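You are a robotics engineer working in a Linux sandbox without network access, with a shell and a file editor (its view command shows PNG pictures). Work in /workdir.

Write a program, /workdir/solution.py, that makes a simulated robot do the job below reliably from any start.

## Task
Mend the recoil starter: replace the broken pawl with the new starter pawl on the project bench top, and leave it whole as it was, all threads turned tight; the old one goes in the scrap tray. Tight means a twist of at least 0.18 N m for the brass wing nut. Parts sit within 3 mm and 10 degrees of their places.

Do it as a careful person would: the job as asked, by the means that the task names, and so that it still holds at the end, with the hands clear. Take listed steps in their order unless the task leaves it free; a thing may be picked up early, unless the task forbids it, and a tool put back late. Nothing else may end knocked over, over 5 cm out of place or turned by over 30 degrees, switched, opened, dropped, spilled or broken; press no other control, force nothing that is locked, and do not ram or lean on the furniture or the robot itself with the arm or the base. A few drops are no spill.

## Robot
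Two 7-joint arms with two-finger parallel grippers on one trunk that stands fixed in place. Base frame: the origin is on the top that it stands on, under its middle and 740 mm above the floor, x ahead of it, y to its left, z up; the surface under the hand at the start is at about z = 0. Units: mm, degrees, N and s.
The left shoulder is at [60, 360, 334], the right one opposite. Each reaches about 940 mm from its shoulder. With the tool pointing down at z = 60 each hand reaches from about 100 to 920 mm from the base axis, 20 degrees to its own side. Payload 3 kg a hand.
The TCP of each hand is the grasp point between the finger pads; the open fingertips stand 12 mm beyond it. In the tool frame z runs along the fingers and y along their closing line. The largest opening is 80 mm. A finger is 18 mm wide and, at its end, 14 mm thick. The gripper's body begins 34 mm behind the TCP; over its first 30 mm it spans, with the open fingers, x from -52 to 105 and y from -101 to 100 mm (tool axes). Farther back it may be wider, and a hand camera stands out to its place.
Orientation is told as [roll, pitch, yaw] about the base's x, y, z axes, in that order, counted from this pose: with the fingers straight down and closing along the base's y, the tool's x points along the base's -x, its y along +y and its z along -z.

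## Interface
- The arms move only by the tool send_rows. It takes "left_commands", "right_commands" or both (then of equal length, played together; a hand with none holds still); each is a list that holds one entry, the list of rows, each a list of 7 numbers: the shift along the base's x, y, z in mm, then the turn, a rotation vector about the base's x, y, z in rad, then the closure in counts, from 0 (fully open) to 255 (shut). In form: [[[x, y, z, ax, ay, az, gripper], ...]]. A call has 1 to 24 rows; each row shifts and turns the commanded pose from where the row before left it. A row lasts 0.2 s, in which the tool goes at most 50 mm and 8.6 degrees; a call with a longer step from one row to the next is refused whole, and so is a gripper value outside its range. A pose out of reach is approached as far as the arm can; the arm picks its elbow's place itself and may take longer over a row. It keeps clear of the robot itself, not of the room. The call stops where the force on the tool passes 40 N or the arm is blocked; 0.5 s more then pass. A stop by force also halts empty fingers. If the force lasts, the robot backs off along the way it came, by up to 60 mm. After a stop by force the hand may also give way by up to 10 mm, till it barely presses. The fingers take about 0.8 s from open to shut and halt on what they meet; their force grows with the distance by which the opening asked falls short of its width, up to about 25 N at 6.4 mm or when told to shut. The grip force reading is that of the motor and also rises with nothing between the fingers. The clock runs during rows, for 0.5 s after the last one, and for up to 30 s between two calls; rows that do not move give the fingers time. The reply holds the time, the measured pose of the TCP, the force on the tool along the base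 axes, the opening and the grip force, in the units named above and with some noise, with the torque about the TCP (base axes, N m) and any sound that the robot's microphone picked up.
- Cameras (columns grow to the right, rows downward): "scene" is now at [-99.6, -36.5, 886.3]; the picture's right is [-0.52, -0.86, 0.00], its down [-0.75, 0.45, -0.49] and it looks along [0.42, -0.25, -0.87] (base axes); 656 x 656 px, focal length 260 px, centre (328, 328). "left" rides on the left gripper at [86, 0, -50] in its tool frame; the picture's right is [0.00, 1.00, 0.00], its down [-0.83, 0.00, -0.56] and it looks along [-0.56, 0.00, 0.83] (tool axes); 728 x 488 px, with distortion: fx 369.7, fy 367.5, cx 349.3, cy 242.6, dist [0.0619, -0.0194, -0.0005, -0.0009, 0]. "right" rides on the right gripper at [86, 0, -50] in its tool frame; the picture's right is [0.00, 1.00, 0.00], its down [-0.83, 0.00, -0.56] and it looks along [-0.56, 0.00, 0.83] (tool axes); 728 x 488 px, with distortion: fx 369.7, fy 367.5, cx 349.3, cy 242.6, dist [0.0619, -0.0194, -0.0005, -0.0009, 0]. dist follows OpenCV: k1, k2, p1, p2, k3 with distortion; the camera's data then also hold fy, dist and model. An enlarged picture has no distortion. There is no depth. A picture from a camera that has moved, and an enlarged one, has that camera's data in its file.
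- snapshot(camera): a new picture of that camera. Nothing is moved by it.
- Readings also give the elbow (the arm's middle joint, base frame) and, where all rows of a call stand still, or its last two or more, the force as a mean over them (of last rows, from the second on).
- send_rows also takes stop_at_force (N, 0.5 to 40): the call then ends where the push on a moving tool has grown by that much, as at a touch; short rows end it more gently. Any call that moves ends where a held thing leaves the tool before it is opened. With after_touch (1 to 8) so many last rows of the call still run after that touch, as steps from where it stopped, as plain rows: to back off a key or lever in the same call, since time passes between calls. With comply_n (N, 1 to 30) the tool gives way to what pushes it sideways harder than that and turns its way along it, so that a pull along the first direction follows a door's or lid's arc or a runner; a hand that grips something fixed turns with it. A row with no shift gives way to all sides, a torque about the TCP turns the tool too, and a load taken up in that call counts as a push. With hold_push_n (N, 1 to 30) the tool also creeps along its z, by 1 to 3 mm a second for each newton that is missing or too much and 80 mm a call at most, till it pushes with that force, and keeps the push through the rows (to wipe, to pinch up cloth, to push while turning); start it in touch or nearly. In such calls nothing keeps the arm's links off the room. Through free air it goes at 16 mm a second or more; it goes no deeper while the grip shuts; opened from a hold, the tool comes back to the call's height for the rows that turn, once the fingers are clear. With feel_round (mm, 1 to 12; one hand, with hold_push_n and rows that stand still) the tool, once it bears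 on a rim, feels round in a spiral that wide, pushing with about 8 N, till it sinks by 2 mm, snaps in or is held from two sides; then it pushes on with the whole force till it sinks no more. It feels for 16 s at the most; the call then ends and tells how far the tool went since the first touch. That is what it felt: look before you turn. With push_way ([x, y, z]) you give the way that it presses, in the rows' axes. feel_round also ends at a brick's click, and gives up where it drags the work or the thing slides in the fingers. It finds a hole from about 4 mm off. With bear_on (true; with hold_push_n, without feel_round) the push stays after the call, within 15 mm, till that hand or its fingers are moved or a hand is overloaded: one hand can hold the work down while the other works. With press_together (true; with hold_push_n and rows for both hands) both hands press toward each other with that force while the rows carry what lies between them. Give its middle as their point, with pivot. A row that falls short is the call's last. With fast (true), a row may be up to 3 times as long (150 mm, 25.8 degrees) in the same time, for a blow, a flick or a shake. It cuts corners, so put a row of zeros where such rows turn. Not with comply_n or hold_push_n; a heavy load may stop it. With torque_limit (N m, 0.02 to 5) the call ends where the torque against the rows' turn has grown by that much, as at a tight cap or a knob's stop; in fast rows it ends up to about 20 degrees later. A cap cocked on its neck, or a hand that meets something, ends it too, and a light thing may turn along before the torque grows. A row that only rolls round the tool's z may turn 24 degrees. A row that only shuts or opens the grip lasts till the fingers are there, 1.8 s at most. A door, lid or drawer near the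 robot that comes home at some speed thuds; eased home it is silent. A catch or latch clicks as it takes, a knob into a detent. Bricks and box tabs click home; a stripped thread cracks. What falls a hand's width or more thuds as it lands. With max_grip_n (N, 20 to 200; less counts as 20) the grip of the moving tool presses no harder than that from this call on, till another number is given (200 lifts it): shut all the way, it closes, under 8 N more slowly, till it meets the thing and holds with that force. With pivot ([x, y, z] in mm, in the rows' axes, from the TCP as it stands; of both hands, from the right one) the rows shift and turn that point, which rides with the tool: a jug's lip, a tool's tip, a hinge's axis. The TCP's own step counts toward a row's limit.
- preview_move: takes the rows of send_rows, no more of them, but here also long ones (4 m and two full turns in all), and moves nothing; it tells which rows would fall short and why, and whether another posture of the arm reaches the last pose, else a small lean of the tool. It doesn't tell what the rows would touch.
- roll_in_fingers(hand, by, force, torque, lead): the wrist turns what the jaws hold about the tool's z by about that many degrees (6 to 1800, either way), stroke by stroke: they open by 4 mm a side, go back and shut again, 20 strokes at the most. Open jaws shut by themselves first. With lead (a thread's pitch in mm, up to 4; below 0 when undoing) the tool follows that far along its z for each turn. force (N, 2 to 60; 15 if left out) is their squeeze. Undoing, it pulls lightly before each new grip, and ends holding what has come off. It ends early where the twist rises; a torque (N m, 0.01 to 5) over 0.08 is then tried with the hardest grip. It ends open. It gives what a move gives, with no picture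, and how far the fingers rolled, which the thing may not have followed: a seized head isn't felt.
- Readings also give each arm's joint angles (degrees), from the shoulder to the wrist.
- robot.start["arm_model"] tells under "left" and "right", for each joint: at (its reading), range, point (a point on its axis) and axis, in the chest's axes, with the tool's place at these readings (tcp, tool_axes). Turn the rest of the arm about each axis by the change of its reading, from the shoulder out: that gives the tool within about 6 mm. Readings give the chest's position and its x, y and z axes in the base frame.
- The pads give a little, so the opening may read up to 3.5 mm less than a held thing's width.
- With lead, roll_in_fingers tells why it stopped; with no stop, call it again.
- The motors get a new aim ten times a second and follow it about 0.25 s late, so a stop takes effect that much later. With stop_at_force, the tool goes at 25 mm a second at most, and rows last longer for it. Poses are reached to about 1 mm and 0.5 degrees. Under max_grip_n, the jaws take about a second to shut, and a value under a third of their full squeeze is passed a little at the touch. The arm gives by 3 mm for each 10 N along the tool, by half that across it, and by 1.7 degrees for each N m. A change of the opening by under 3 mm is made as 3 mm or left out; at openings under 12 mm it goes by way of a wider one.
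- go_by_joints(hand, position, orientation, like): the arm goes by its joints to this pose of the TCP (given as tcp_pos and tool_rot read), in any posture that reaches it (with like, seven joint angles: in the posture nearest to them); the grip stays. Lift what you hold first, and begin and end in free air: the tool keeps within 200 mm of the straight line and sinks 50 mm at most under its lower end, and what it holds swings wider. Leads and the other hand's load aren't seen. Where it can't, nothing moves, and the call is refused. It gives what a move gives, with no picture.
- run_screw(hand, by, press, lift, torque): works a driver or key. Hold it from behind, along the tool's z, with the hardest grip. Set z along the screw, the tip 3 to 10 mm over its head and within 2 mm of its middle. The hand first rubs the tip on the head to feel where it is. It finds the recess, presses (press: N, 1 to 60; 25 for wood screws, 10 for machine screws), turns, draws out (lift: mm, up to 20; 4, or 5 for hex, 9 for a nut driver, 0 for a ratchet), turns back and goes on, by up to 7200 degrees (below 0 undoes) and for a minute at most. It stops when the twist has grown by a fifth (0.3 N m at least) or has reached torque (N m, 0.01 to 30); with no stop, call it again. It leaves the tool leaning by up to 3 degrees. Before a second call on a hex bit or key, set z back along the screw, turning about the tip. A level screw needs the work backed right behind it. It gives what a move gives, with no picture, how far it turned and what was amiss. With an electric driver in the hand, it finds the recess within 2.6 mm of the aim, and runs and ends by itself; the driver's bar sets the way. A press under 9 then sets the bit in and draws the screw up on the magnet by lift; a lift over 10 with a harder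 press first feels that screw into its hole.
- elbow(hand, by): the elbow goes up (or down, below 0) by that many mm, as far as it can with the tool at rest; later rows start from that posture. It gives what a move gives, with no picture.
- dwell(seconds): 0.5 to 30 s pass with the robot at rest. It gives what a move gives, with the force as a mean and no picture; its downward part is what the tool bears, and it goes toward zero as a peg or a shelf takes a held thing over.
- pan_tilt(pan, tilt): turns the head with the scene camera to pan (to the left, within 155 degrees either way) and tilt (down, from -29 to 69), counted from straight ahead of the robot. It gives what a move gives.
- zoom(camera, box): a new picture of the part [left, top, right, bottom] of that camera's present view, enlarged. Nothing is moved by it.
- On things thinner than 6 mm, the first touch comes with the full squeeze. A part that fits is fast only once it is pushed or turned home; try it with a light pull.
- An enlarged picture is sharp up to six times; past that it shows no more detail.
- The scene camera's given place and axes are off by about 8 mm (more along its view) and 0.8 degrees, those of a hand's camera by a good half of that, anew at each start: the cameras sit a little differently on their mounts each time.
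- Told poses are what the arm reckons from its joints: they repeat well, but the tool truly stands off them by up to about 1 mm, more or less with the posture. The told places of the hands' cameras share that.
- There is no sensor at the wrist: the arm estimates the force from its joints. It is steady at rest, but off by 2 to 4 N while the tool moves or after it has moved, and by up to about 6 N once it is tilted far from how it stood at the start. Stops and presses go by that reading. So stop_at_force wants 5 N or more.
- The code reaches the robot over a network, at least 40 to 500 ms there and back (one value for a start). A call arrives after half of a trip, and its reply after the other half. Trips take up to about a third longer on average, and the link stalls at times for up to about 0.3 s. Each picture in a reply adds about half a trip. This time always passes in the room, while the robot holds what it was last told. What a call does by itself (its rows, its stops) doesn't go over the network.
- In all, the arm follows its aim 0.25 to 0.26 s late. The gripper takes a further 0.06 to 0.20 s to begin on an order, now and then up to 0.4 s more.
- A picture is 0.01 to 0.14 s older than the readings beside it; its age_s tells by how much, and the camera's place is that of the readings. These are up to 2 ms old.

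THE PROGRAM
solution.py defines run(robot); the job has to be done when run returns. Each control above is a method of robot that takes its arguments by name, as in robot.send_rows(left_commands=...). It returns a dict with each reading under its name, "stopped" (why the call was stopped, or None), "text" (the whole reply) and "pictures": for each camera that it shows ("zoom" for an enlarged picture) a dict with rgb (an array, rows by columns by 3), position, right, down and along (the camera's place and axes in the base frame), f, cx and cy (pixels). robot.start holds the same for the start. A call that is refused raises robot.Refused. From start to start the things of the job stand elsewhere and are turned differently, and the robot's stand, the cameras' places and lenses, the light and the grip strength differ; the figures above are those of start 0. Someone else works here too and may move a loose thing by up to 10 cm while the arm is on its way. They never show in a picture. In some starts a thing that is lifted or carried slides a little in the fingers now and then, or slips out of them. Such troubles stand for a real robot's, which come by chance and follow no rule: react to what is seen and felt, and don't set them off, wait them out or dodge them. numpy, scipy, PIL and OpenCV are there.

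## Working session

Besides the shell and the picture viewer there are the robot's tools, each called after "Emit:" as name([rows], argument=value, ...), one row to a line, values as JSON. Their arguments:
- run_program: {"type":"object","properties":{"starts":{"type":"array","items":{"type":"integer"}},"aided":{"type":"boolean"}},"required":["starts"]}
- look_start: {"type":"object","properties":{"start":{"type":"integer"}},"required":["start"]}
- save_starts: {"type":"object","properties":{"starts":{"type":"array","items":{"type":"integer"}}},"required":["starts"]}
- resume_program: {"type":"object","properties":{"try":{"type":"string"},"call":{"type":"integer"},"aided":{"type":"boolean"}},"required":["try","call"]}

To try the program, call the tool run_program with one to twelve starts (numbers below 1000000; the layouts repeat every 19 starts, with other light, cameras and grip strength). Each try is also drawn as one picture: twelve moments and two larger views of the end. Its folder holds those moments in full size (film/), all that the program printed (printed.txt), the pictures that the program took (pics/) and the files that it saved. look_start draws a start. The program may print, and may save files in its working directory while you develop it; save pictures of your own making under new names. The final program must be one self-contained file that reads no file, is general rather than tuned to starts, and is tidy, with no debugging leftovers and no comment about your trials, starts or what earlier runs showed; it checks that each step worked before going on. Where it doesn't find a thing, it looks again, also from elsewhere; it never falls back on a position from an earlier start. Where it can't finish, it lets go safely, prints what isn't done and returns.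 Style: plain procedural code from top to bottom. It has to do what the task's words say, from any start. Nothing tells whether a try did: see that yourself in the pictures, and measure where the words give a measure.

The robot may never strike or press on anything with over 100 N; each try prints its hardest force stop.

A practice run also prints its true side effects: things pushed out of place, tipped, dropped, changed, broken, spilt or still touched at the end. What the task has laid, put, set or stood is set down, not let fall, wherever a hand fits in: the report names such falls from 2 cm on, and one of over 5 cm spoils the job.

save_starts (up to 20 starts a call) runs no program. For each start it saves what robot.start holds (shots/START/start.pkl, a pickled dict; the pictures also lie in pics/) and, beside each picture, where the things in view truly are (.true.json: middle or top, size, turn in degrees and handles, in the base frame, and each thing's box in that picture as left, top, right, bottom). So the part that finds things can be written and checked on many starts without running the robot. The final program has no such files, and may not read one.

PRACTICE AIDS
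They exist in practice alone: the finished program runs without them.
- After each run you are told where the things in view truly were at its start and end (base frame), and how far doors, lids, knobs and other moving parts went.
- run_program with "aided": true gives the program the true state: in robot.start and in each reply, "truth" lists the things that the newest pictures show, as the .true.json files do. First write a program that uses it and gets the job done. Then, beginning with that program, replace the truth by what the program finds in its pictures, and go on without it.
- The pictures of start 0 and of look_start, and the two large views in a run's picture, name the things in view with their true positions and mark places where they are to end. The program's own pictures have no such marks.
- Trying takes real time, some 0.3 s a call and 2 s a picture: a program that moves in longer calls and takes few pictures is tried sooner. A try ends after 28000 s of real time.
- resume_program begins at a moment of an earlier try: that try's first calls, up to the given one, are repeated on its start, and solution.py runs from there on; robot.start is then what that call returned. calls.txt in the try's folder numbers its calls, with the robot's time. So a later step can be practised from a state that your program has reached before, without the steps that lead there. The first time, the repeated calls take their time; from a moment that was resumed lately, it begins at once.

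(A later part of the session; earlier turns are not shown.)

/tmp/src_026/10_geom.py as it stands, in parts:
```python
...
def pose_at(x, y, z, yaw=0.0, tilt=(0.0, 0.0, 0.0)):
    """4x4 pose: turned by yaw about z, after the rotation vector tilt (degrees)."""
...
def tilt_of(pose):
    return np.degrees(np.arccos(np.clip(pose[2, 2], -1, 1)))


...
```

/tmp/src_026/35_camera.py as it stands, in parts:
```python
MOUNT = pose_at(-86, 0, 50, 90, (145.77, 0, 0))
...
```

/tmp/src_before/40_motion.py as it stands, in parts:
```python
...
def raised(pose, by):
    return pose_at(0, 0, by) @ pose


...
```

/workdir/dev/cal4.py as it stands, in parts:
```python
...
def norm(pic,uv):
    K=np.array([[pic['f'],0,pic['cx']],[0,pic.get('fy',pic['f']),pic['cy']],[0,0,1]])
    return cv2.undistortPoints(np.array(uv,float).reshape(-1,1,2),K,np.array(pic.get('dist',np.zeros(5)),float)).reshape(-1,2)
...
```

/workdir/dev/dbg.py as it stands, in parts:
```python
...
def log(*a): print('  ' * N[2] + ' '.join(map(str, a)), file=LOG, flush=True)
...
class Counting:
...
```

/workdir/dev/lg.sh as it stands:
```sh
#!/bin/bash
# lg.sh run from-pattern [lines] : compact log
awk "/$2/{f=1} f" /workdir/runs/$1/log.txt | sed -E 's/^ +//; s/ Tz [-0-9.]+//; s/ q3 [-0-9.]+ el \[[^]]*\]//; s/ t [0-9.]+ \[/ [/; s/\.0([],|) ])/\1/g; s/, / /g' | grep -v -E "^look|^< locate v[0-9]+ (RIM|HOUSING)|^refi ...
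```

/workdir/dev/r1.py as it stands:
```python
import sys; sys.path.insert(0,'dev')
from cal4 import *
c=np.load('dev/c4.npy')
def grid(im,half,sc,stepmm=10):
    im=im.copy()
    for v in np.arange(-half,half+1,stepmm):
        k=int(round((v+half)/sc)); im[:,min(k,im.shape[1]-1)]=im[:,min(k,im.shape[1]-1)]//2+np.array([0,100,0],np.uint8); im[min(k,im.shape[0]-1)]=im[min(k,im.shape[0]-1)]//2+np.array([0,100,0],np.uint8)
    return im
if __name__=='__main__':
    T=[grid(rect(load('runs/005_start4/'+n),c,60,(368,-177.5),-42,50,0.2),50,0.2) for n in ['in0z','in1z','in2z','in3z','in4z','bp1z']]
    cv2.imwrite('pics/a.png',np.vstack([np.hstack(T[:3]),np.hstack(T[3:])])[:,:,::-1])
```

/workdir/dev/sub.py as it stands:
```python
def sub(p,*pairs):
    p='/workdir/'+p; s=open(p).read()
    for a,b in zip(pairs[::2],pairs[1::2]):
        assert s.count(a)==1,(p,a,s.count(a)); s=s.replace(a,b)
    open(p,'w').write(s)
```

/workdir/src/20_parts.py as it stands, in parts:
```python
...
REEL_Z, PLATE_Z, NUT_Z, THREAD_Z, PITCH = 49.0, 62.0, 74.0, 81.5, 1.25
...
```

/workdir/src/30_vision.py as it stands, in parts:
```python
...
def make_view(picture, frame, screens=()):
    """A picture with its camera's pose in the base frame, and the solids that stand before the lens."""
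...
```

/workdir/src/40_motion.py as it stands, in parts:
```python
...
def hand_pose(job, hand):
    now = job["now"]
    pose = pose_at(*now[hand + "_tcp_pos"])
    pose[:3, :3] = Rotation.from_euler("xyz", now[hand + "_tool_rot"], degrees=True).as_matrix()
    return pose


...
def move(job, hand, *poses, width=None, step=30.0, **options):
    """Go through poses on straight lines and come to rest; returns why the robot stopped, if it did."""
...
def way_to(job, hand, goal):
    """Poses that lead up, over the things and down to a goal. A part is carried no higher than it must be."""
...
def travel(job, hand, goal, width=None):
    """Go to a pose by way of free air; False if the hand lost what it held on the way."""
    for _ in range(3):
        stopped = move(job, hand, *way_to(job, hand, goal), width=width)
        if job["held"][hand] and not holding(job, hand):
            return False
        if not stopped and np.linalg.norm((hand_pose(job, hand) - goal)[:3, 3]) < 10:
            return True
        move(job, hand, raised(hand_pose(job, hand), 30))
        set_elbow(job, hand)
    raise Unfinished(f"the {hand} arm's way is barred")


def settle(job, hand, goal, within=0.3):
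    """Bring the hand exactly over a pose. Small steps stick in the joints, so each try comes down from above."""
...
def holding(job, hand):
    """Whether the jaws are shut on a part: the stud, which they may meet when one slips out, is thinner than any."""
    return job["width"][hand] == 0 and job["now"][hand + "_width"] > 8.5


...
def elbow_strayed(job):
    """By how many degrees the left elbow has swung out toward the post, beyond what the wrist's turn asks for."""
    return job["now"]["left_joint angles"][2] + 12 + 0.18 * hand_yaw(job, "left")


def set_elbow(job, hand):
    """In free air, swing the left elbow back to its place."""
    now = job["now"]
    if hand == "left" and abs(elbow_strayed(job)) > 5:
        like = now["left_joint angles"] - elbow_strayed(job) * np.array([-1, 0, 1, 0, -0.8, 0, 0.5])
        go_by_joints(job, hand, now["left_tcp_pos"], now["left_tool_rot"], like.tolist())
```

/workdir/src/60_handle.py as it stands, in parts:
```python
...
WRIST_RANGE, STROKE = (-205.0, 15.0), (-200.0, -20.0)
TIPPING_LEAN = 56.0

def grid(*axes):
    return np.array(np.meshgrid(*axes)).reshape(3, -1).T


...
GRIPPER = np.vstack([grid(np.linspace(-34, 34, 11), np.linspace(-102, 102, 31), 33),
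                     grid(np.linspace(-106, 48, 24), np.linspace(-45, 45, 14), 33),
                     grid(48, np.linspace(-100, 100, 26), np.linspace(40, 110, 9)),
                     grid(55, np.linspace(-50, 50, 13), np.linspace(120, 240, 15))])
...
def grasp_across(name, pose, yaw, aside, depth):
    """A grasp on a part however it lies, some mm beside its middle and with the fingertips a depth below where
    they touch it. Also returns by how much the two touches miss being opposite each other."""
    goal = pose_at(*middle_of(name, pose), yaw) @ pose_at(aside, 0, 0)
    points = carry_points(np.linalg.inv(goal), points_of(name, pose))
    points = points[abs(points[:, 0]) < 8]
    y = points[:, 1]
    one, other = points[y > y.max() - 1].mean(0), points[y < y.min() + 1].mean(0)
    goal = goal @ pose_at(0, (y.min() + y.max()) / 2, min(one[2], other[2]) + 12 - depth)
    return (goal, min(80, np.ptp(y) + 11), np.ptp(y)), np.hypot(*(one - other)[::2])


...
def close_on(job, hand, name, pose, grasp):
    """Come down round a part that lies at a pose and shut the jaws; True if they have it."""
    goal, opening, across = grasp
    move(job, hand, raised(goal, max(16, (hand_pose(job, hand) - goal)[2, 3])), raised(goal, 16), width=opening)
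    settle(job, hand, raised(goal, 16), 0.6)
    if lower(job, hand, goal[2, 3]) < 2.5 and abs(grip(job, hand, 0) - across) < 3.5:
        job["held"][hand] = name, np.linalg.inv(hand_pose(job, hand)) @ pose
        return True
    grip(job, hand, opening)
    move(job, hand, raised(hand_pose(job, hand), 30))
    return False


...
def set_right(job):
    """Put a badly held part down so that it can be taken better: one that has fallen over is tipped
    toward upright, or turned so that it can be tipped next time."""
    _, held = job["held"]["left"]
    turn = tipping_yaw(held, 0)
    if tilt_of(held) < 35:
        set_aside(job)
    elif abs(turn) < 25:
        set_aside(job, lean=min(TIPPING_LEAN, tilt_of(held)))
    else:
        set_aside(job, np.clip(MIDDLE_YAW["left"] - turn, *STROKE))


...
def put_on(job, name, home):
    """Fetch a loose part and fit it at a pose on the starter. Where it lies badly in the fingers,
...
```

```bash
cd /workdir && dev/lg.sh 027_start13 "CHAOS" 3000 170 | grep -v -E "^< (in_reach|lower|locate)" | grep -v -E "^send" | head -90; grep -n '!!' runs/027_start13/log.txt | sed -E 's/^([0-9]+): +/\1 /' | cut -c1-260 | head -40
```

```text
CHAOS ('guide plate' False False) r 86
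TRUTH guide plate [274 -119 15] 138 161
TRUTH brass wing nut [260 -81 11] -87 9
> let_go left
> seek left guide plate
< match_part v31 guide plate (273.8 -121.7 7.3|-67.2 t8.7) 14 = [0.83 (274.4 -121.4 19.3|-139.2 t160.8)]
< match_part v33 guide plate (274.4 -121.4 19.3|-139.2 t160.8) 14 = [0.75 (275.9 -120 19.2|-97.1 t154.1)]
< match_both guide plate [[v31 [[0.83 (274.4 -121.4 19.3|-139.2 t160.8)] [0.72 (272.5 -118 9.5|27.6 t20)] [0.66 (272.5 -118.4 8.2|28.4 t19.5)] [0.64 (275.1 -121.5 22.4|-1
< seek  = None (274.4 -121.2 19.8|-139.3 t160.6)
< set_down  = False 
> pick_up left guide plate
< choose_grasp left guide plate [] = [(273.4 -119.6 18.6|-57.8 t0) 68.59 57.59] 
< see_part  = True (274.8 -121.9 19.1|-141 t160.6)
< choose_grasp left guide plate [] = [(273.8 -120.3 17.9|-59.5 t0) 68.59 57.59] 
> close_on left guide plate (274.8 -121.9 19.1|-141 t160.6) [(273.8 -120.3 17.9|-59.5 t0) 68.59 57.59]
TRUTH brass wing nut [260 -80 9] -86 0
< close_on  = True 
> lift_off left
TRUTH guide plate [274 -119 35] 138 161
< lift_off  = True 
> set_down left (280 0 18.9|-85 t0)
TRUTH guide plate [280 1 28] 113 161
TRUTH guide plate [280 0 15] 113 161
> let_go left
TRUTH guide plate [280 2 6] 111 180
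> seek left guide plate
< match_part v36 guide plate (275.5 8.2 7.2|-165.9 t2.5) 14 = [0.90 (279.6 2.2 11.5|-165.9 t180)]
< match_part v38 guide plate (279.6 2.2 11.5|-165.9 t180) 14 = [0.89 (280 2.1 11.8|-165.9 t180)]
< match_both guide plate [[v36 [[0.90 (279.6 2.2 11.5|-165.9 t180)] [0.83 (279.7 1.5 10|-165.9 t179.4)] [0.79 (279.7 1.4 0|-165.9 t0)] [0.77 (279.8 1.4 -1.2|-165.9 t1.5)]
< seek  = None (279.6 2.1 11.1|-165.9 t179.8)
< set_down  = True 
===== swap_the_pawl after call 151
< see_starter  = v39 (326.8 -249.8 -0.4|-66.9 t0)
refine [v40] STUMP (339 -278.3 48.6|-66.9 t0) -> 0.87 (339.1 -278.2 48.6|-67.4 t0)
refine [v40] PAWL (339 -278.3 48.6|-66.9 t0) -> 0.44 (339.1 -278.2 48.5|-67 t0)
refine [v40] STUMP (314.6 -221.3 48.6|113.1 t0) -> 0.68 (314.8 -221.5 48.6|112.6 t0)
refine [v40] PAWL (314.6 -221.3 48.6|113.1 t0) -> 0.90 (314.5 -221.7 48.6|113.4 t0)
> take_off broken pawl
< see_starter  = v41 (327.3 -250.1 -0.4|-67 t0)
> close_on left broken pawl (339.4 -278.6 48.6|-67 t0) [(335.7 -280.2 66.9|-67 t0) 36 22.20]
< close_on  = True 
> lift_off left
TRUTH broken pawl [336 -280 68] -67 0
< lift_off  = True 
> set_aside 
> set_down left (200 -40 18.2|-85 t0)
CHAOS ('broken pawl' False False) r 125
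TRUTH broken pawl [216 -181 6] 165 180
> let_go left
> seek left broken pawl
< match_part v43 broken pawl (249.5 -78.2 6.2|170.8 t2) 14 = [0.30 (247.1 -83.4 5.5|-172.4 t90)]
< match_part v44 broken pawl (258.5 -135 69.9|-77.8 t0.1) 14 = [0.08 (276 -166.6 31|104.8 t180)]
< match_part v45 broken pawl (216.6 -174 16|164 t179.1) 14 = [0.72 (217.1 -177.3 11|162.9 t180)]
< match_part v47 broken pawl (217.1 -177.3 11|162.9 t180) 14 = [0.85 (217.3 -177.3 11|166.7 t180)]
< match_both broken pawl [[v45 [[0.72 (217.1 -177.3 11|162.9 t180)] [0.65 (217.1 -177.1 11.2|162.8 t179.5)] [0.62 (216.9 -177.3 -0|-15.9 t0)] [0.61 (216.9 -177.6 -0.4|-16
< seek  = None (217.1 -177.2 11.1|163.9 t179.2)
< set_down  = False 
> pick_up left broken pawl
< choose_grasp left broken pawl [] = [(216.2 -180.2 13.4|-50 t0) 33.28 22.28] 
< see_part  = True (216.4 -176.9 11.3|162.3 t179.2)
< choose_grasp left broken pawl [] = [(219.3 -184.5 13.6|-50 t0) 33.41 22.41] 
> close_on left broken pawl (216.4 -176.9 11.3|162.3 t179.2) [(219.3 -184.5 13.6|-50 t0) 33.41 22.41]
< close_on  = False 
> seek left broken pawl
< match_part v50 broken pawl (364.1 -311.4 56|127 t8.2) 14 = [0.32 (357.6 -320.6 54.5|30.2 t90)]
< match_part v51 broken pawl (215.1 -177.1 6.1|154.6 t5.7) 14 = [0.62 (216.5 -178 -0.1|-16 t0)]
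< match_part v52 broken pawl (251.1 -83 5.9|-166.2 t0.9) 14 = [0.40 (252.7 -78.7 23|151.7 t180)]
< match_part v53 broken pawl (362.8 -128.8 11.5|-101.4 t88.4) 14 = [0.37 (370.1 -130.4 5.5|-103.3 t90)]
< match_part v55 broken pawl (216.5 -178 -0.1|-16 t0) 14 = [0.85 (217 -177.4 10.9|165.5 t180)]
< match_both broken pawl [[v51 [[0.62 (216.5 -178 -0.1|-16 t0)] [0.60 (216.8 -178.4 -1.3|-16.4 t0.6)] [0.40 (210.8 -184 23|-13.3 t180)] [0.39 (211.1 -184.3 12|170 t0)] [0
< seek  = None (216.8 -177.4 10.6|164.4 t179.4)
< choose_grasp left broken pawl [(219.3 -184.5 13.6|-50 t0)] = [(215.7 -180.7 13.2|-40 t0) 33.82 22.82] 
< see_part  = True (216.7 -177.2 10.8|163.3 t179.4)
< choose_grasp left broken pawl [(219.3 -184.5 13.6|-50 t0)] = [(215.6 -180.6 13.4|-40 t0) 33.86 22.86] 
> close_on left broken pawl (216.7 -177.2 10.8|163.3 t179.4) [(215.6 -180.6 13.4|-40 t0) 33.86 22.86]
< close_on  = False 
> seek left broken pawl
< match_part v58 broken pawl (216.5 -175.4 5.5|-21 t6.7) 14 = [0.60 (216.8 -178.2 -0.1|-16.1 t0)]
< match_part v59 broken pawl (282.7 -322.5 54.9|-158.7 t2.9) 14 = [0.34 (289.2 -322.8 54.5|22.7 t90)]
< match_part v60 broken pawl (248.2 -76.3 17.1|-165.5 t174.3) 14 = [0.46 (252.1 -78.6 23|153.2 t180)]
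< match_part v61 broken pawl (149.5 -185.2 11.5|-158.6 t88.1) 14 = [0.23 (134.9 -189.3 5.5|40.2 t90)]
< match_part v63 broken pawl (216.8 -178.2 -0.1|-16.1 t0) 14 = [0.85 (216.8 -177.1 11|165.7 t180)]
< match_both broken pawl [[v58 [[0.60 (216.8 -178.2 -0.1|-16.1 t0)] [0.59 (217.3 -178.7 -1.9|-16.9 t1.4)] [0.45 (214.9 -172.1 12|-17.7 t0)] [0.43 (210 -181.3 31|-10.4 t18
< seek  = None (217 -177.2 11.3|165.2 t178.8)
< choose_grasp left broken pawl [(219.3 -184.5 13.6|-50 t0) (215.6 -180.6 13.4|-40 t0)] = [(210.2 -179.5 13.8|-14.8 t0) 34.20 23.20] 
< see_part  = True (216.2 -177.1 11.4|163.8 t178.8)
< choose_grasp left broken pawl [(219.3 -184.5 13.6|-50 t0) (215.6 -180.6 13.4|-40 t0)] = [(219.7 -184.2 15.5|140 t0) 33.89 22.89] 
> close_on left broken pawl (216.2 -177.1 11.4|163.8 t178.8) [(219.7 -184.2 15.5|140 t0) 33.89 22.89]
< close_on  = False 
> seek left broken pawl
336 send#103 l 12 t 267.6 [259.8, -81.0, 15.3] [-0.2, 0.2, -85.1] F [-0.5, -1.0, 1.3] Tz -0.08 w 17.2 q3 3.2 el [162.0, 162.8, 573.9] !! stopped in row 12 (left hand): the force on the tool changed by as much as was asked; the commanded pose now lies on the ro
338 send#104 l 3 t 269.1 [259.9, -80.9, 15.3] [-0.2, 0.2, -85.1] F [-0.4, -0.4, 1.5] Tz -0.07 w 17.2 q3 3.2 el [162.0, 162.8, 573.9] !! stopped in row 3 (left hand): the force on the tool changed by as much as was asked; the commanded pose now lies on the row'
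339 send#105 l 3 t 270.6 [259.9, -81.0, 15.3] [-0.2, 0.2, -85.1] F [-0.7, -0.1, 1.5] Tz -0.07 w 17.2 q3 3.3 el [162.0, 162.8, 573.9] !! stopped in row 3 (left hand): the force on the tool changed by as much as was asked; the commanded pose now lies on the row'
511 send#182 l 3 t 448.6 [220.5, -184.5, 32.4] [0.4, 0.3, -49.9] F [-0.2, 0.5, 2.6] Tz -0.08 w 33.4 q3 -27.5 el [39.0, 106.2, 538.1] !! stopped in row 3 (left hand): the force on the tool passed its limit at 40 N (the readings are from after the stop); the com
517 send#188 l 15 t 460.1 [219.0, -185.9, 32.9] [-0.8, -0.5, -50.0] F [-0.8, -0.9, 2.2] Tz 0.02 w 33.3 q3 -25.7 el [44.0, 107.0, 539.9] !! stopped in row 3 (left hand): the force on the tool passed its limit at 41 N (the readings are from after the stop); the 
518 send#189 l 15 t 461.5 [219.1, -185.3, 32.2] [-0.4, -0.2, -49.9] F [-0.4, 0.0, 2.9] Tz 0.03 w 33.3 q3 -25.9 el [43.9, 106.9, 539.0] !! stopped in row 3 (left hand): the force on the tool changed by as much as was asked; the commanded pose now lies on the ro
519 send#190 l 15 t 462.9 [218.9, -185.6, 32.0] [-0.4, -0.2, -49.9] F [-0.2, 0.1, 2.0] Tz 0.02 w 33.4 q3 -25.9 el [44.0, 106.1, 539.0] !! stopped in row 3 (left hand): the force on the tool changed by as much as was asked; the commanded pose now lies on the ro
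558 send#214 l 6 t 524.1 [215.1, -181.1, 32.1] [-0.5, 0.0, -40.2] F [-1.2, 1.5, 3.6] Tz 0.0 w 34.1 q3 -31.9 el [21.0, 104.8, 534.0] !! stopped in row 5 (left hand): the force on the tool passed its limit at 44 N (the readings are from after the stop); the comm
559 send#215 l 15 t 525.6 [215.1, -181.1, 32.2] [-0.2, 0.1, -40.2] F [0.0, 0.8, 1.6] Tz 0.03 w 34.1 q3 -32.0 el [21.0, 104.8, 534.0] !! stopped in row 3 (left hand): the force on the tool changed by as much as was asked; the commanded pose now lies on the row'
560 send#216 l 15 t 527.1 [214.9, -181.3, 32.2] [-0.2, 0.1, -40.2] F [-0.3, 0.2, 1.6] Tz -0.02 w 34.1 q3 -31.9 el [21.0, 104.8, 534.0] !! stopped in row 3 (left hand): the force on the tool changed by as much as was asked; the commanded pose now lies on the ro
561 send#217 l 15 t 528.6 [214.8, -181.3, 32.2] [-0.2, 0.1, -40.2] F [-0.6, 1.2, 1.5] Tz -0.01 w 34.1 q3 -31.9 el [21.0, 104.8, 534.0] !! stopped in row 3 (left hand): the force on the tool changed by as much as was asked; the commanded pose now lies on the ro
599 send#241 l 13 t 591.3 [219.7, -183.9, 32.3] [0.3, 0.4, 140.1] F [0.0, 0.2, 2.1] Tz -0.11 w 34.1 q3 -11.4 el [91.9, 117.9, 551.2] !! stopped in row 3 (left hand): the force on the tool changed by as much as was asked; the commanded pose now lies on the row'
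600 send#242 l 13 t 592.7 [219.5, -183.9, 32.5] [-0.2, -0.2, 140.1] F [-0.6, -0.3, 2.2] Tz -0.06 w 34.1 q3 -11.5 el [92.0, 117.2, 550.2] !! stopped in row 3 (left hand): the force on the tool changed by as much as was asked; the commanded pose now lies on the 
601 send#243 l 14 t 594.4 [219.5, -183.8, 32.5] [-0.1, -0.2, 140.1] F [-0.2, -0.3, 1.6] Tz -0.12 w 34.1 q3 -11.4 el [92.0, 117.2, 550.2] !! stopped in row 4 (left hand): the force on the tool changed by as much as was asked; the commanded pose now lies on the 
635 send#262 l 7 t 637.0 [208.9, -179.1, 32.2] [0.0, 0.0, -16.5] F [-0.2, -0.2, 3.0] Tz 0.11 w 33.1 q3 -41.5 el [-18.1, 103.0, 519.0] !! stopped in row 7 (left hand): the force on the tool passed its limit at 40 N (the readings are from after the stop); the co
641 send#268 l 14 t 649.1 [209.3, -179.4, 32.1] [-0.6, 0.1, -16.7] F [-1.1, 0.4, 2.9] Tz 0.1 w 35.2 q3 -40.1 el [-12.9, 102.9, 521.9] !! stopped in row 3 (left hand): the force on the tool passed its limit at 44 N (the readings are from after the stop); the co
642 send#269 l 15 t 650.5 [209.2, -179.5, 32.1] [-0.7, 0.1, -16.7] F [-1.0, 0.3, 2.0] Tz 0.11 w 34.8 q3 -40.0 el [-11.8, 103.0, 522.0] !! stopped in row 3 (left hand): the force on the tool changed by as much as was asked; the commanded pose now lies on the ro
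643 send#270 l 15 t 651.9 [209.2, -179.7, 32.1] [-0.7, 0.0, -16.7] F [-0.9, 0.5, 1.6] Tz 0.07 w 34.8 q3 -40.0 el [-11.8, 103.0, 522.0] !! stopped in row 3 (left hand): the force on the tool changed by as much as was asked; the commanded pose now lies on the ro
683 send#293 l 14 t 714.2 [215.2, -180.2, 32.1] [0.3, 0.6, 140.2] F [0.0, -0.2, 1.9] Tz 0.03 w 33.1 q3 -15.0 el [78.0, 117.2, 551.0] !! stopped in row 4 (left hand): the force on the tool changed by as much as was asked; the commanded pose now lies on the row'
684 send#294 l 13 t 715.7 [215.0, -180.1, 32.2] [0.3, 0.1, 139.7] F [-0.9, -0.9, 1.1] Tz 0.04 w 33.1 q3 -14.6 el [80.1, 117.0, 551.1] !! stopped in row 3 (left hand): the force on the tool changed by as much as was asked; the commanded pose now lies on the row
685 send#295 l 14 t 717.2 [215.0, -180.0, 32.2] [0.3, 0.1, 139.7] F [-0.2, 0.6, 1.3] Tz -0.02 w 33.1 q3 -14.5 el [80.1, 117.0, 551.1] !! stopped in row 3 (left hand): the force on the tool changed by as much as was asked; the commanded pose now lies on the row
719 send#314 l 3 t 775.5 [218.8, -184.1, 32.5] [0.2, 0.3, -50.2] F [-1.1, 0.1, 3.3] Tz 0.04 w 33.1 q3 -40.0 el [-6.9, 99.0, 518.0] !! stopped in row 3 (left hand): the force on the tool passed its limit at 40 N (the readings are from after the stop); the comma
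725 send#320 l 15 t 786.8 [219.2, -184.8, 32.0] [-0.1, -0.5, -50.0] F [0.4, 0.9, 2.6] Tz -0.09 w 33.1 q3 -38.8 el [-4.0, 100.1, 520.9] !! stopped in row 3 (left hand): the force on the tool passed its limit at 43 N (the readings are from after the stop); the c
726 send#321 l 15 t 788.2 [219.1, -184.7, 32.1] [0.0, -0.5, -50.0] F [0.8, 1.0, 1.0] Tz -0.07 w 33.1 q3 -38.9 el [-4.1, 100.0, 519.9] !! stopped in row 3 (left hand): the force on the tool changed by as much as was asked; the commanded pose now lies on the row
727 send#322 l 15 t 789.6 [219.1, -184.9, 32.1] [0.0, -0.5, -50.0] F [0.5, 1.3, 0.3] Tz -0.08 w 33.1 q3 -38.8 el [-3.9, 100.0, 520.9] !! stopped in row 3 (left hand): the force on the tool changed by as much as was asked; the commanded pose now lies on the row
762 send#341 l 13 t 844.4 [215.8, -179.7, 24.2] [0.1, 0.1, -69.9] F [-0.8, 0.0, 2.0] Tz 0.06 w 30.0 q3 -38.6 el [-6.0, 98.0, 517.0] !! stopped in row 9 (left hand): the force on the tool changed by as much as was asked; the commanded pose now lies on the row's
763 send#342 l 7 t 845.9 [215.7, -179.6, 24.2] [0.1, 0.1, -69.9] F [-0.8, 0.6, 3.0] Tz 0.02 w 30.0 q3 -38.5 el [-6.0, 98.0, 517.0] !! stopped in row 4 (left hand): the force on the tool changed by as much as was asked; the commanded pose now lies on the row's 
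764 send#343 l 7 t 847.4 [215.7, -179.5, 24.2] [0.1, 0.1, -69.9] F [-0.1, -0.3, 2.5] Tz -0.01 w 30.0 q3 -38.4 el [-6.0, 98.1, 518.0] !! stopped in row 3 (left hand): the force on the tool changed by as much as was asked; the commanded pose now lies on the row'
802 send#363 l 7 t 902.6 [220.5, -182.8, 32.5] [0.2, 0.1, -16.4] F [0.1, 1.1, 1.5] Tz 0.03 w 33.1 q3 -44.1 el [-21.9, 96.9, 510.0] !! stopped in row 7 (left hand): the force on the tool passed its limit at 40 N (the readings are from after the stop); the comma
807 send#368 l 6 t 912.4 [221.1, -183.7, 32.2] [-0.6, 0.0, -16.6] F [-1.9, 0.2, 1.7] Tz -0.07 w 33.1 q3 -42.8 el [-16.9, 97.9, 513.0] !! stopped in row 6 (left hand): the force on the tool passed its limit at 41 N (the readings are from after the stop); the co
808 send#369 l 15 t 913.8 [221.0, -183.7, 32.1] [-0.3, 0.0, -16.6] F [-1.4, 0.6, 2.3] Tz -0.06 w 33.1 q3 -42.9 el [-18.1, 98.1, 512.1] !! stopped in row 3 (left hand): the force on the tool changed by as much as was asked; the commanded pose now lies on the ro
809 send#370 l 15 t 915.3 [221.0, -183.9, 32.0] [-0.3, 0.0, -16.6] F [-2.4, 0.5, 2.3] Tz -0.08 w 33.1 q3 -42.8 el [-18.1, 98.1, 512.1] !! stopped in row 3 (left hand): the force on the tool changed by as much as was asked; the commanded pose now lies on the ro
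810 send#371 l 15 t 916.7 [221.0, -184.0, 32.0] [-0.3, 0.0, -16.6] F [-2.2, 0.5, 2.1] Tz -0.09 w 33.1 q3 -42.7 el [-16.9, 98.1, 512.0] !! stopped in row 3 (left hand): the force on the tool changed by as much as was asked; the commanded pose now lies on the ro
854 send#394 l 12 t 986.6 [199.6, -39.2, 16.1] [0.1, -0.2, -85.1] F [0.5, -0.7, 2.1] Tz 0.06 w 21.1 q3 -36.2 el [-2.0, 141.1, 569.0] !! stopped in row 12 (left hand): the force on the tool changed by as much as was asked; the commanded pose now lies on the row
856 send#395 l 3 t 988.1 [199.6, -39.3, 16.1] [0.1, -0.2, -85.1] F [0.3, -0.5, 2.5] Tz 0.08 w 21.1 q3 -36.1 el [-2.0, 141.1, 569.0] !! stopped in row 3 (left hand): the force on the tool changed by as much as was asked; the commanded pose now lies on the row's
857 send#396 l 3 t 989.6 [199.6, -39.3, 16.1] [0.1, -0.2, -85.1] F [0.5, -0.8, 2.3] Tz 0.07 w 21.1 q3 -36.0 el [-1.0, 141.0, 569.1] !! stopped in row 3 (left hand): the force on the tool changed by as much as was asked; the commanded pose now lies on the row's
1019 send#461 l 14 t 1121.1 [279.9, -0.0, 31.7] [-0.2, 56.0, -85.3] F [-3.8, 1.0, 2.5] Tz -0.34 w 57.1 q3 -40.3 el [37.9, 66.9, 476.0] !! stopped in row 14 (left hand): the force on the tool changed by as much as was asked; the commanded pose now lies on the r
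1021 send#462 l 3 t 1122.7 [279.9, 0.1, 31.5] [-0.2, 56.0, -85.3] F [-3.5, 1.2, 2.3] Tz -0.31 w 57.1 q3 -40.2 el [37.9, 66.9, 476.0] !! stopped in row 3 (left hand): the force on the tool changed by as much as was asked; the commanded pose now lies on the row'
1022 send#463 l 2 t 1124.2 [279.9, 0.1, 31.4] [-0.2, 56.0, -85.3] F [-3.8, 1.2, 2.5] Tz -0.34 w 57.1 q3 -40.1 el [38.2, 66.9, 477.0] !! stopped in row 2 (left hand): the force on the tool changed by as much as was asked; the commanded pose now lies on the row'
1073 send#484 l 10 t 1172.7 [272.1, 10.3, 91.4] [0.0, 18.3, -85.2] F [-0.7, -0.4, 0.7] Tz 0.05 w 57.2 q3 -102.1 el [344.1, 370.9, 496.0] !! the left forearm leant on something, up to 162 N / stopped in row 4 (left hand): the arm was blocked (forearm on somethi
```

```bash
cd /workdir && ls dev; grep -l "state_" dev/*.py | head; for f in $(grep -l "state_" dev/*.py | grep -v dbg | head -3); do echo "== $f"; cat $f | head -30; done; cat dev/sub.py; sed -n '1020,1085p' runs/027_start13/log.txt | grep send | sed -E 's/^ +//; s/ Tz [-0-9.]+//' | cut -c1-190
```

```text
base.py
c1.py
c2.py
c4.npy
cal4.py
cal6.pkl
cal6b.pkl
chaos.py
dbg.py
e1.py
e10.py
e11.py
e2.py
e3.py
e4.py
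e5.py
e6.py
e7.py
e8.py
e9.py
lay.py
lg.sh
m1.py
m2.py
m3.py
mk.sh
mont.py
p1.py
q1.py
q10.py
q11.py
q2.py
q3.py
q4.py
q5.py
q6.py
q7.py
q8.py
q9.py
r1.py
r2.py
r3.py
r4.py
rest.py
st.py
sub.py
t1.py
top.py
vlib.py
dev/dbg.py
def sub(p,*pairs):
    p='/workdir/'+p; s=open(p).read()
    for a,b in zip(pairs[::2],pairs[1::2]):
        assert s.count(a)==1,(p,a,s.count(a)); s=s.replace(a,b)
    open(p,'w').write(s)
send#462 l 3 t 1122.7 [279.9, 0.1, 31.5] [-0.2, 56.0, -85.3] F [-3.5, 1.2, 2.3] w 57.1 q3 -40.2 el [37.9, 66.9, 476.0] !! stopped in row 3 (left hand): the force on the tool changed by as mu
send#463 l 2 t 1124.2 [279.9, 0.1, 31.4] [-0.2, 56.0, -85.3] F [-3.8, 1.2, 2.5] w 57.1 q3 -40.1 el [38.2, 66.9, 477.0] !! stopped in row 2 (left hand): the force on the tool changed by as mu
send#464 l 1 t 1125.4 [279.9, 0.1, 31.3] [-0.2, 56.0, -85.3] F [-3.8, 1.3, 2.2] w 80.0 q3 -40.1 el [38.1, 67.1, 476.1] 
send#465 l 10 t 1128.2 [279.7, 0.4, 66.4] [0.1, 0.1, -85.1] F [-0.6, 0.0, 1.8] w 80.0 q3 -36.5 el [75.1, 193.0, 613.8] 
send#467 l 7 t 1130.7 [271.5, 19.4, 190.1] [-0.1, 0.2, -64.9] F [-0.7, 0.6, 2.0] w 80.0 q3 -54.1 el [138.9, 383.9, 650.1] 
send#471 l 21 t 1140.2 [300.2, -0.1, 189.3] [-0.2, -0.2, 175.0] F [-0.6, 0.3, 0.4] w 80.0 q3 -81.2 el [218.0, 403.1, 616.8] 
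send#475 l 18 t 1152.3 [279.0, 18.3, 54.1] [0.3, 0.2, -85.4] F [-0.5, 0.2, 2.0] w 69.0 q3 -118.6 el [292.2, 352.0, 564.0] 
send#478 l 3 t 1157.0 [279.8, 17.8, 30.2] [0.0, -0.2, -85.4] F [0.0, -0.1, 1.5] w 69.0 q3 -120.5 el [320.9, 362.0, 529.9] 
send#479 l 13 t 1160.5 [279.6, 18.0, 15.2] [0.0, -0.2, -85.4] F [-1.2, -0.3, 1.2] w 69.0 q3 -115.8 el [356.1, 404.8, 465.0] 
send#480 l 1 t 1162.4 [279.6, 18.0, 15.2] [0.0, -0.2, -85.4] F [-1.1, -0.2, 1.2] w 57.2 q3 -115.8 el [356.1, 404.8, 465.0] 
send#481 l 21 t 1167.4 [279.6, 18.2, 34.3] [0.0, -0.2, -85.4] F [-1.6, 0.4, -1.1] w 57.2 q3 -112.5 el [349.1, 412.0, 478.0] 
send#483 l 5 t 1169.9 [279.6, 0.4, 100.7] [-0.4, -0.1, -84.9] F [-2.3, 0.1, -0.3] w 57.2 q3 -100.3 el [329.9, 422.0, 507.0] 
send#484 l 10 t 1172.7 [272.1, 10.3, 91.4] [0.0, 18.3, -85.2] F [-0.7, -0.4, 0.7] w 57.2 q3 -102.1 el [344.1, 370.9, 496.0] !! the left forearm leant on something, up to 162 N / stopped in r
send#485 l 48 t 1177.9 [273.5, 10.6, 65.8] [0.4, 18.2, -85.2] F [-1.7, 0.8, 0.3] w 57.2 q3 -106.4 el [348.9, 363.1, 485.0] !! the left forearm leant on something, up to 38 N / stopped in row
send#486 l 28 t 1179.3 [275.1, 11.2, 64.9] [0.7, 18.2, -85.1] F [-1.3, -0.1, -0.3] w 57.2 q3 -106.6 el [349.0, 361.9, 485.9] !! the left forearm leant on something, up to 42 N / stopped in r
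send#487 l 28 t 1180.8 [275.6, 11.3, 64.0] [0.9, 18.0, -85.2] F [-1.7, 0.6, 0.3] w 57.2 q3 -106.6 el [349.9, 363.0, 483.9] !! the left forearm leant on something, up to 27 N / stopped in row
send#488 l 1 t 1182.2 [275.6, 11.3, 64.0] [0.9, 18.0, -85.2] F [-1.7, 0.5, 1.1] w 80.0 q3 -106.6 el [349.9, 363.0, 483.9] !! the left forearm leant on something, up to 13 N
send#489 l 5 t 1184.0 [275.4, 10.7, 99.2] [0.2, 0.1, -85.2] F [-0.9, 0.5, 0.9] w 80.0 q3 -99.1 el [335.1, 437.9, 493.1] !! the left forearm leant on something, up to 6 N
```

```bash
cd /workdir && cat > dev/stray.py <<'E'
import re,sys,numpy as np
for f in sys.argv[1:]:
    out=[];last=None
    for l in open(f):
        m=re.search(r'send#(\d+) l \d+ t [\d.]+ \[(.*?)\] \[(.*?)\].* q3 ([-\d.]+)',l)
        if not m: continue
        p=eval(m[2]);r=eval(m[3]);yaw=(r[2]+100+180)%360-180-100
        s=float(m[4])+12+.18*yaw
        if abs(s)>14 and (last is None or abs(s-last)>4): out.append('#%s(%.0f %.0f %.0f|%.0f,%.0f)%.0f'%(m[1],*p,yaw,r[1],s)); last=s
    print(f,' '.join(out[:25]))
E
python dev/stray.py runs/027_start{19,17,4}/log.txt runs/026_start{15,18}/log.txt; cat dev/r4.py | head -30; sed -n '1,/===== swap/p' runs/027_start13/log.txt | grep -c send; python dev/stray.py runs/027_start13/log.txt
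```

```text
runs/027_start19/log.txt #12(350 -120 338|0,0)26 #14(320 -130 250|-70,0)18
runs/027_start17/log.txt #12(350 -120 280|0,-0)-18 #14(320 -130 250|-70,0)-27 #28(222 -82 190|-65,-0)20 #33(351 -222 135|-65,0)14 #286(351 -222 96|-74,0)-14
runs/027_start4/log.txt #12(350 -120 325|0,-0)25 #14(320 -130 250|-70,-0)17 #154(281 -80 55|-200,0)-17
runs/026_start15/log.txt #3(350 -120 352|0,0)24 #5(320 -131 250|-70,0)16 #241(271 -94 190|-65,-0)22 #254(277 -295 114|-22,-0)15
runs/026_start18/log.txt #3(350 -120 324|0,0)23 #5(320 -130 250|-70,-0)15 #212(272 -117 190|-65,-0)25 #218(242 -119 53|-70,0)18 #251(280 -100 92|-85,-0)24 #252(280 -100 40|-84,56)15 #255(280 -100 55|-85,-0)21 #261(280 -104 32|-163,0)17 #274(281 -311 130|-175,0)21
import sys; sys.path.insert(0,'dev')
from cal4 import *
from r1 import grid
c=np.load('dev/c4.npy')
# circles of the housing: pick radial colour profiles in rectified views at several heights
for n in ['in0','in2','in4']:
    pic=load('runs/005_start4/'+n)
    im=rect(pic,c,49,(368,-177.5),-42,170,0.5)
    T=grid(im,170,0.5,20)
    cv2.imwrite(f'pics/t_{n}.png',T[:,:,::-1])
pic=load('runs/003_start4/lf')
cv2.imwrite('pics/t_lf.png',grid(rect(pic,c,15,(368,-179),-42,170,0.5),170,0.5,20)[:,:,::-1])
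102
runs/027_start13/log.txt #12(350 -120 317|0,0)24 #14(319 -130 250|-70,0)16 #149(300 -4 191|-185,-0)-25 #160(335 -279 67|-67,-0)-21 #167(254 -136 123|-78,0)-27 #175(279 -137 190|-185,0)-40 #179(215 -180 53|-50,-0)-26 #194(208 -158 190|-65,0)-37 #201(237 -179 190|-185,-0)-43 #206(216 -181 53|-40,0)-30 #221(208 -159 190|-65,0)-44 #233(211 -179 54|-15,0)-34 #237(219 -184 55|-220,-0)-40 #248(207 -158 189|-65,0)-46 #255(236 -178 190|-185,0)-50 #259(213 -176 53|-50,0)-36 #263(210 -179 32|-17,-0)-32 #274(208 -159 190|-65,-0)-53 #287(212 -175 53|-50,-0)-39 #291(214 -180 56|-220,-0)-45 #300(208 -159 191|-65,0)-55 #311(213 -174 53|-50,0)-40 #320(219 -185 32|-50,-0)-36 #326(208 -159 190|-65,-0)-58 #337(212 -175 54|-50,0)-41
```

```bash
cd /workdir && head -c 900 dev/rest.py; echo ----; head -c 600 dev/st.py; ls runs/027_start13 | grep -v "^v"; ls runs | tail -12
```

```text
exec(open('/workdir/dev/vlib.py').read())
from scipy.spatial import ConvexHull
# stable rests of the nut from its hull and a rough centre of mass
P=points_of('wing nut',np.eye(4))
hub=np.pi*(8.6**2-4.2**2)*10.6
poly=np.array([(8,1),(13,3),(18.5,9.5),(18.5,17.5),(14.5,18),(8,9.5)])
x,y=poly.T; cr=x*np.roll(y,-1)-np.roll(x,-1)*y; A=cr.sum()/2; cz=((y+np.roll(y,-1))*cr).sum()/6/A
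com=np.array([0,0,(hub*5.3+2*A*3.6*cz)/(hub+2*A*3.6)]); print(com)
g=np.random.default_rng(0); res={}
for _ in range(400):
    d=g.normal(size=3); d/=np.linalg.norm(d)
    h=lambda d:((P-com)@d).max()
    st=.08
    for it in range(1500):
        e=d+st*g.normal(size=3)*g.random(); e/=np.linalg.norm(e)
        if h(e)<h(d): d=e
    k=tuple(np.round(np.abs(d[:2]),1))+(round(d[2],1),); res.setdefault(k,[]).append((h(d),d))
for k,v in sorted(res.items(),key=lambda a:-len(a[1]))[:8]: print(k,len(v),round(v[0][0],2),v[0----
STATE={'mount': [[-0.002685153210062543, 0.8248552412602295, 0.5653376167545968, -89.46302739897243], [0.9999927839800442, 0.0037341431567522554, -0.0006986864288055721, 3.431080824531997], [-0.002687366755656475, 0.5653316611869654, -0.824859315834832, 48.80105298181844], [0.0, 0.0, 0.0, 1.0]], 'st': [[0.7515009908982406, 0.6597319612380186, 0.0, 368.1661399000734], [-0.6597319612380185, 0.7515009908982406, 0.0, -178.09980846561737], [0.0, 0.0, 1.0, 0.0], [0.0, 0.0, 0.0, 1.0]]}
calls.txt
film
film.png
log.txt
pics
printed.txt
solution.py
state_close_the_starter.pkl
state_find_the_things.pkl
state_open_the_starter.pkl
state_swap_the_pawl.pkl
026_start13
026_start15
026_start17
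026_start18
026_start19
026_start2
026_start4
026_start8
027_start13
027_start17
027_start19
027_start4
```

```bash
cd /workdir && cat > dev/mkres.sh <<'E'
#!/bin/bash
# mkres.sh RUN STEP [extra files]: build that goes on from a step of an earlier try
cd /workdir
python - "$1" "$2" <<'P'
import sys,base64
run,step=sys.argv[1:3]
b=base64.b64encode(open(f'runs/{run}/state_{step}.pkl','rb').read()).decode()
open('dev/_res.py','w').write(f'''
import base64
def run(robot):
    robot = Counting(robot)
    job = pickle.loads(base64.b64decode("{b}"))
    job.update(robot=robot, now=robot.dwell(seconds=0.5), lens={{h: make_view(robot.snapshot(camera=h)["pictures"][h], MOUNT) for h in ("left", "right")}})
    steps = [find_the_things, open_the_starter, swap_the_pawl, close_the_starter, scrap_the_broken_pawl]
    try:
        if 'TEST' in globals(): return TEST(job)
        for step in steps[[s.__name__ for s in steps].index("{step}"):]: step(job)
    except Unfinished as e: print('Stopped', e)
''')
P
grep "===== $2" runs/$1/log.txt
dev/mk.sh dev/dbg.py "${@:3}" dev/_res.py
E
chmod +x dev/mkres.sh
python - <<'E'
exec(open('dev/sub.py').read())
sub('src/40_motion.py','''    for _ in range(3):
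        stopped = move(job, hand, *way_to(job, hand, goal), width=width)
        if job["held"][hand] and not holding(job, hand):
            return False
        if not stopped and np.linalg.norm((hand_pose(job, hand) - goal)[:3, 3]) < 10:
            return True
        move(job, hand, raised(hand_pose(job, hand), 30))
        set_elbow(job, hand)
''','''    for attempt in range(4):
        stopped = move(job, hand, *way_to(job, hand, goal), width=width)
        here = hand_pose(job, hand)
        if job["held"][hand] and not holding(job, hand):
            return False
        strayed = hand == "left" and attempt == 0 and goal[2, 3] < 200 and abs(elbow_strayed(job)) > 30
        if not stopped and not strayed and np.linalg.norm((here - goal)[:3, 3]) < 10:
            return True
        move(job, hand, raised(here, max(20, 135 - here[2, 3])))
        set_elbow(job, hand)
''')
sub('src/60_handle.py','''    move(job, hand, raised(goal, max(16, (hand_pose(job, hand) - goal)[2, 3])), raised(goal, 16), width=opening)
    settle(job, hand, raised(goal, 16), 0.6)
''','''    move(job, hand, raised(goal, max(24, (hand_pose(job, hand) - goal)[2, 3])), raised(goal, 24), width=opening)
    settle(job, hand, raised(goal, 24), 0.6)
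''',
'TIPPING_LEAN = 56.0','''FORWARD_LEAN, BACKWARD_LEAN = 62.0, 24.0''',
'min(TIPPING_LEAN,','min(FORWARD_LEAN,',
'''    return (goal, min(80, np.ptp(y) + 11), np.ptp(y)), np.hypot(*(one - other)[::2])
''','''    if name == "guide plate" and tilt_of(pose) > 150:
        goal = goal @ pose_at(0, 0, -6, 0, (0, -BACKWARD_LEAN, 0)) @ pose_at(0, 0, 7)
    return (goal, min(80, np.ptp(y) + 11), np.ptp(y)), np.hypot(*(one - other)[::2])
''',
'''they touch it. Also returns by how much the two touches miss being opposite each other."""''',
'''they touch it. Also returns by how much the two touches miss being opposite each other.
    An overturned plate is taken leaning back, so that leaning forward can then stand it on its rim."""''')
E
cat > dev/t_flip.py <<'E'
def TEST(job):
    put_on(job, "guide plate", pose_at(0, 0, PLATE_Z))
E
dev/mkres.sh 027_start13 close_the_starter dev/t_flip.py; sed -n '440,446p' runs/027_start13/calls.txt | cut -c1-120
```

```text
===== close_the_starter after call 443
440 1071.4 s send_rows
441 1072.7 s send_rows
442 1074.1 s send_rows
443 1074.4 s zoom
444 1077.2 s preview_move
445 1082.9 s send_rows
446 1084.1 s send_rows
```

Emit:
resume_program(try="027_start13", call=443, aided=true)

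```text
start 13: the program ran to its end; ended at 1254 s after 73 calls; force stops 9, the hardest at 44 N; side effects: none; picture: runs/028_start13/film.png
truly, at the start (base frame, mm): recoil starter middle [336.0, -270.0, 44.0], turned -67.0 degrees; guide plate middle [327.0, -250.0, 68.0], turned -67.0 degrees; starter pawl middle [162.0, -140.0, 18.0], turned -50.0 degrees; brass wing nut middle [327.0, -250.0, 83.0], turned -67.0 degrees; broken pawl middle [336.0, -280.0, 55.0], turned -67.0 degrees; scrap tray inside top [494.0, -463.0, 4.0], turned -37.0 degrees; leaflet middle [646.0, -165.0, 133.0], turned -54.0 degrees; scrap tray middle [494.0, -463.0, 15.0], turned -37.0 degrees
truly, at the end (base frame, mm): recoil starter middle [336.0, -270.0, 44.0], turned -67.0 degrees; starter pawl middle [315.0, -222.0, 55.0], turned 113.0 degrees; guide plate middle [327.0, -250.0, 68.0], turned 114.0 degrees; starter pawl middle [339.0, -278.0, 55.0], turned -68.0 degrees; brass wing nut middle [259.0, -82.0, 9.0], turned -86.0 degrees; scrap tray inside top [494.0, -463.0, 4.0], turned -37.0 degrees; parts board middle [157.0, -144.0, 6.0], turned -50.0 degrees; scrap tray middle [494.0, -463.0, 15.0], turned -37.0 degrees; leaflet middle [646.0, -165.0, 133.0], turned -54.0 degrees
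```

```bash
cd /workdir && sed -E 's/^ +//; s/ Tz [-0-9.]+//; s/ t [0-9.]+ \[/ [/; s/\.0([],|) ])/\1/g; s/, / /g; s/ F \[[^]]*\]//' runs/028_start13/log.txt | grep -v -E "^look|^< locate|^> see_|in_reach" | cut -c1-130 | head -90
```

```text
> put_on guide plate (0 0 62|0 t0)
> pick_up left guide plate
< choose_grasp left guide plate [] = [(282.4 2.8 14.4|-165.9 t24) 68.62 57.62] 
send#6 l 26 [283 3.2 54] [-0.1 -23.7 -165.9] w 68.6 q3 -22.1 el [130.9 192 605.1] 
TRUTH recoil starter [336 -270 44] -67 0
TRUTH starter pawl [315 -222 55] 113 0
TRUTH guide plate [280 2 6] 111 180
TRUTH starter pawl [339 -278 55] -68 0
TRUTH parts board [157 -144 6] -50 0
TRUTH leaflet [646 -165 133] -54 0
send#7 l 4 [282.7 2.9 135.3] [-0.1 -23.7 -166] w 68.6 q3 -25.6 el [117 264 641] 
> set_elbow left
> go_by_joints left [282.70 2.90 135.30] [-0.10 -23.70 -166.00] [34.42 5.70 17.88 144.30 -0.48 46.20]
< go_by_joints  = True 
send#9 l 6 [282 2.6 54.3] [0.4 -23.8 -166.2] w 68.6 q3 34.2 el [219.1 264 601.9] 
< see_part  = True (279.4 2 11.2|-165.1 t179.8)
< choose_grasp left guide plate [] = [(282.2 2.7 14.4|-165.1 t24) 68.62 57.62] 
> close_on left guide plate (279.4 2 11.2|-165.1 t179.8) [(282.2 2.7 14.4|-165.1 t24) 68.62 57.62]
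send#12 l 3 [282.9 3.1 38.7] [0 -24.1 -165] w 68.6 q3 32.9 el [231.9 258.9 592] 
TRUTH brass wing nut [260 -79 9] -86 0
TRUTH broken pawl [200 -39 6] -49 180
send#13 l 6 [281.9 3.1 38.3] [0 -24.1 -165] w 68.6 q3 33 el [233 258.9 592] 
send#14 l 19 [282 2.6 15] [0 -24.1 -165] w 68.6 q3 31.2 el [250 250.1 576.1] !! stopped in row 19 (left hand): the force on the to
< lower left 14.43 = 0.57 
send#15 l 1 [282.1 2.6 15] [0 -24.1 -165.1] w 57.1 q3 31.2 el [250 250.1 576.1] 
< close_on  = True 
> lift_off left
send#16 l 21 [281.5 2.9 34.9] [0 -24.1 -165] w 57.1 q3 33.1 el [235.9 257.9 590] 
TRUTH guide plate [279 2 26] 111 180
< lift_off  = True 
> held_properly 
< match_held v2 guide plate (278.8 2.3 31.1|-165 t179.8) = [0.75 (278.8 2.2 30.8|-165 t179.8)] 
< see_held  = True (0.9 -0 -4.9|0 t155.8)
< held_properly  = False 
> set_right 
> set_aside 
> set_down left (270 0 32.6|-85 t62)
send#18 l 15 [269.3 0.4 106.7] [0.2 0.2 -85.3] w 57.1 q3 5.3 el [118.9 265.8 641.1] 
TRUTH guide plate [269 2 97] -169 156
send#19 l 10 [270.2 0.3 47.2] [0.5 61.8 -84.4] w 57.1 q3 1.4 el [170 106.9 509] 
TRUTH guide plate [270 9 44] -174 94
send#20 l 14 [270.1 0.5 42.7] [0.4 61.7 -84.5] w 57.1 q3 1.5 el [170.9 106 507] !! stopped in row 6 (left hand): the force on the 
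TRUTH guide plate [270 10 40] -174 94
send#21 l 11 [270.1 0.4 42.6] [0.4 61.7 -84.4] w 57.1 q3 1.5 el [171.1 105.9 506.1] !! stopped in row 2 (left hand): the force on 
send#22 l 11 [270.2 0.5 42.5] [0.4 61.7 -84.5] w 57.1 q3 1.5 el [171.1 105.9 506.1] !! stopped in row 3 (left hand): the force on 
< lower left 29.56 = 12.94 
> let_go left
send#23 l 1 [270.3 0.5 42.5] [0.4 61.7 -84.5] w 80 q3 1.5 el [171.1 105.9 506.1] 
TRUTH guide plate [270 8 29] -175 90
send#24 l 10 [270.3 -0.4 77.4] [-0.1 0.4 -84.6] w 80 q3 7.7 el [140 244 629] 
TRUTH guide plate [274 8 29] -175 90
> seek left guide plate
send#26 l 7 [261.3 23.1 189.6] [-0.3 -0.1 -64.9] w 80 q3 10.1 el [56 342 660] 
< match_part v4 guide plate (269.8 4.4 39.4|-81.9 t94.1) 14 = [0.80 (274 2.2 28.7|-175.7 t90)]
send#30 l 21 [290.4 3.2 189.6] [0.1 -0.1 175.2] w 80 q3 -1.4 el [84.1 324.2 658] 
< match_part v6 guide plate (274 2.2 28.7|-175.7 t90) 14 = [0.62 (273.6 2.6 28.8|-175.4 t90)]
< match_part v7 guide plate (269.8 4.4 39.4|-81.9 t94.1) 14 = [0.59 (273.6 2.6 28.8|-175.4 t90)]
< match_both guide plate [[v4 [[0.80 (274 2.2 28.7|-175.7 t90)] [0.74 (274.1 2.1 28.5|-175.4 t90.3)] [0.37 (276.6 5.2 18.4|-6.8 t4
< seek  = None (273.8 2.6 29.4|-175.6 t90.1)
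< set_down  = True 
> pick_up left guide plate
< choose_grasp left guide plate [] = [(273.4 8 34.4|-85.6 t0) 68.59 57.59] 
send#35 l 17 [273.3 7.2 74.6] [0 0.1 -85.8] w 69 q3 -4.2 el [128.2 237 629.1] 
< see_part  = True (273.9 1.8 28.7|-175.3 t90.1)
< choose_grasp left guide plate [] = [(273.5 7.2 33.7|-85.3 t0) 68.59 57.59] 
> close_on left guide plate (273.9 1.8 28.7|-175.3 t90.1) [(273.5 7.2 33.7|-85.3 t0) 68.59 57.59]
send#38 l 3 [272.9 7.3 58.1] [0 0.1 -85.4] w 69 q3 -3.5 el [135.1 222 620] 
send#39 l 19 [273.8 6.8 33.4] [0 0 -85.4] w 69 q3 -2.3 el [148 202 606] 
< lower left 33.72 = -0.32 
send#40 l 1 [273.8 6.9 33.3] [0 0.1 -85.4] w 57.5 q3 -2.3 el [148 202 606] 
< close_on  = True 
> lift_off left
send#41 l 21 [273.3 7.3 53.3] [0 0.1 -85.4] w 57.5 q3 -3 el [138.1 217.8 618] 
TRUTH guide plate [274 8 49] -175 90
< lift_off  = True 
> held_properly 
< match_held v9 guide plate (273.4 2.2 48.7|-175.3 t90.1) = [0.86 (273.8 2.2 48.8|-175.3 t90.1)] 
< see_held  = True (5.1 0.1 -4.5|-89.9 t90.2)
< held_properly  = False 
> set_right 
> set_aside 
> set_down left (270 0 30|-85 t62)
send#43 l 5 [270.7 -0 103.7] [-0.1 0.1 -84.8] w 57.5 q3 -3.9 el [116 260.1 640] 
TRUTH guide plate [271 1 99] -175 90
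send#44 l 10 [270.1 0.2 45.3] [-0.3 61.6 -85.1] w 57.5 q3 -6 el [149.1 98.2 508] 
TRUTH guide plate [270 5 44] -174 28
send#45 l 15 [269.9 -0.1 42.4] [0.1 61.5 -84.9] w 57.5 q3 -5.9 el [149.1 97.1 505.9] !! stopped in row 5 (left hand): the force on
TRUTH guide plate [270 4 41] -174 29
send#46 l 12 [270.2 0.3 42] [0 61.3 -85] w 57.5 q3 -5.9 el [149.1 98.1 507] !! stopped in row 3 (left hand): the force on the tool
send#47 l 12 [270.1 0.3 42] [0.1 61.5 -85] w 57.5 q3 -5.8 el [148.9 96.8 506.2] !! stopped in row 3 (left hand): the force on the 
```

```bash
cd /workdir && python - <<'E'
exec(open('dev/sub.py').read())
sub('src/60_handle.py','np.linspace(-106, 48, 24)','np.linspace(-106, 54, 24)','grid(48, np.linspace(-100, 100, 26), np.linspace(40, 110, 9))','grid(54, np.linspace(-100, 100, 41), np.linspace(34, 110, 13))')
E
dev/mk.sh dev/dbg.py dev/chaos.py
```

```text
(no output)
```

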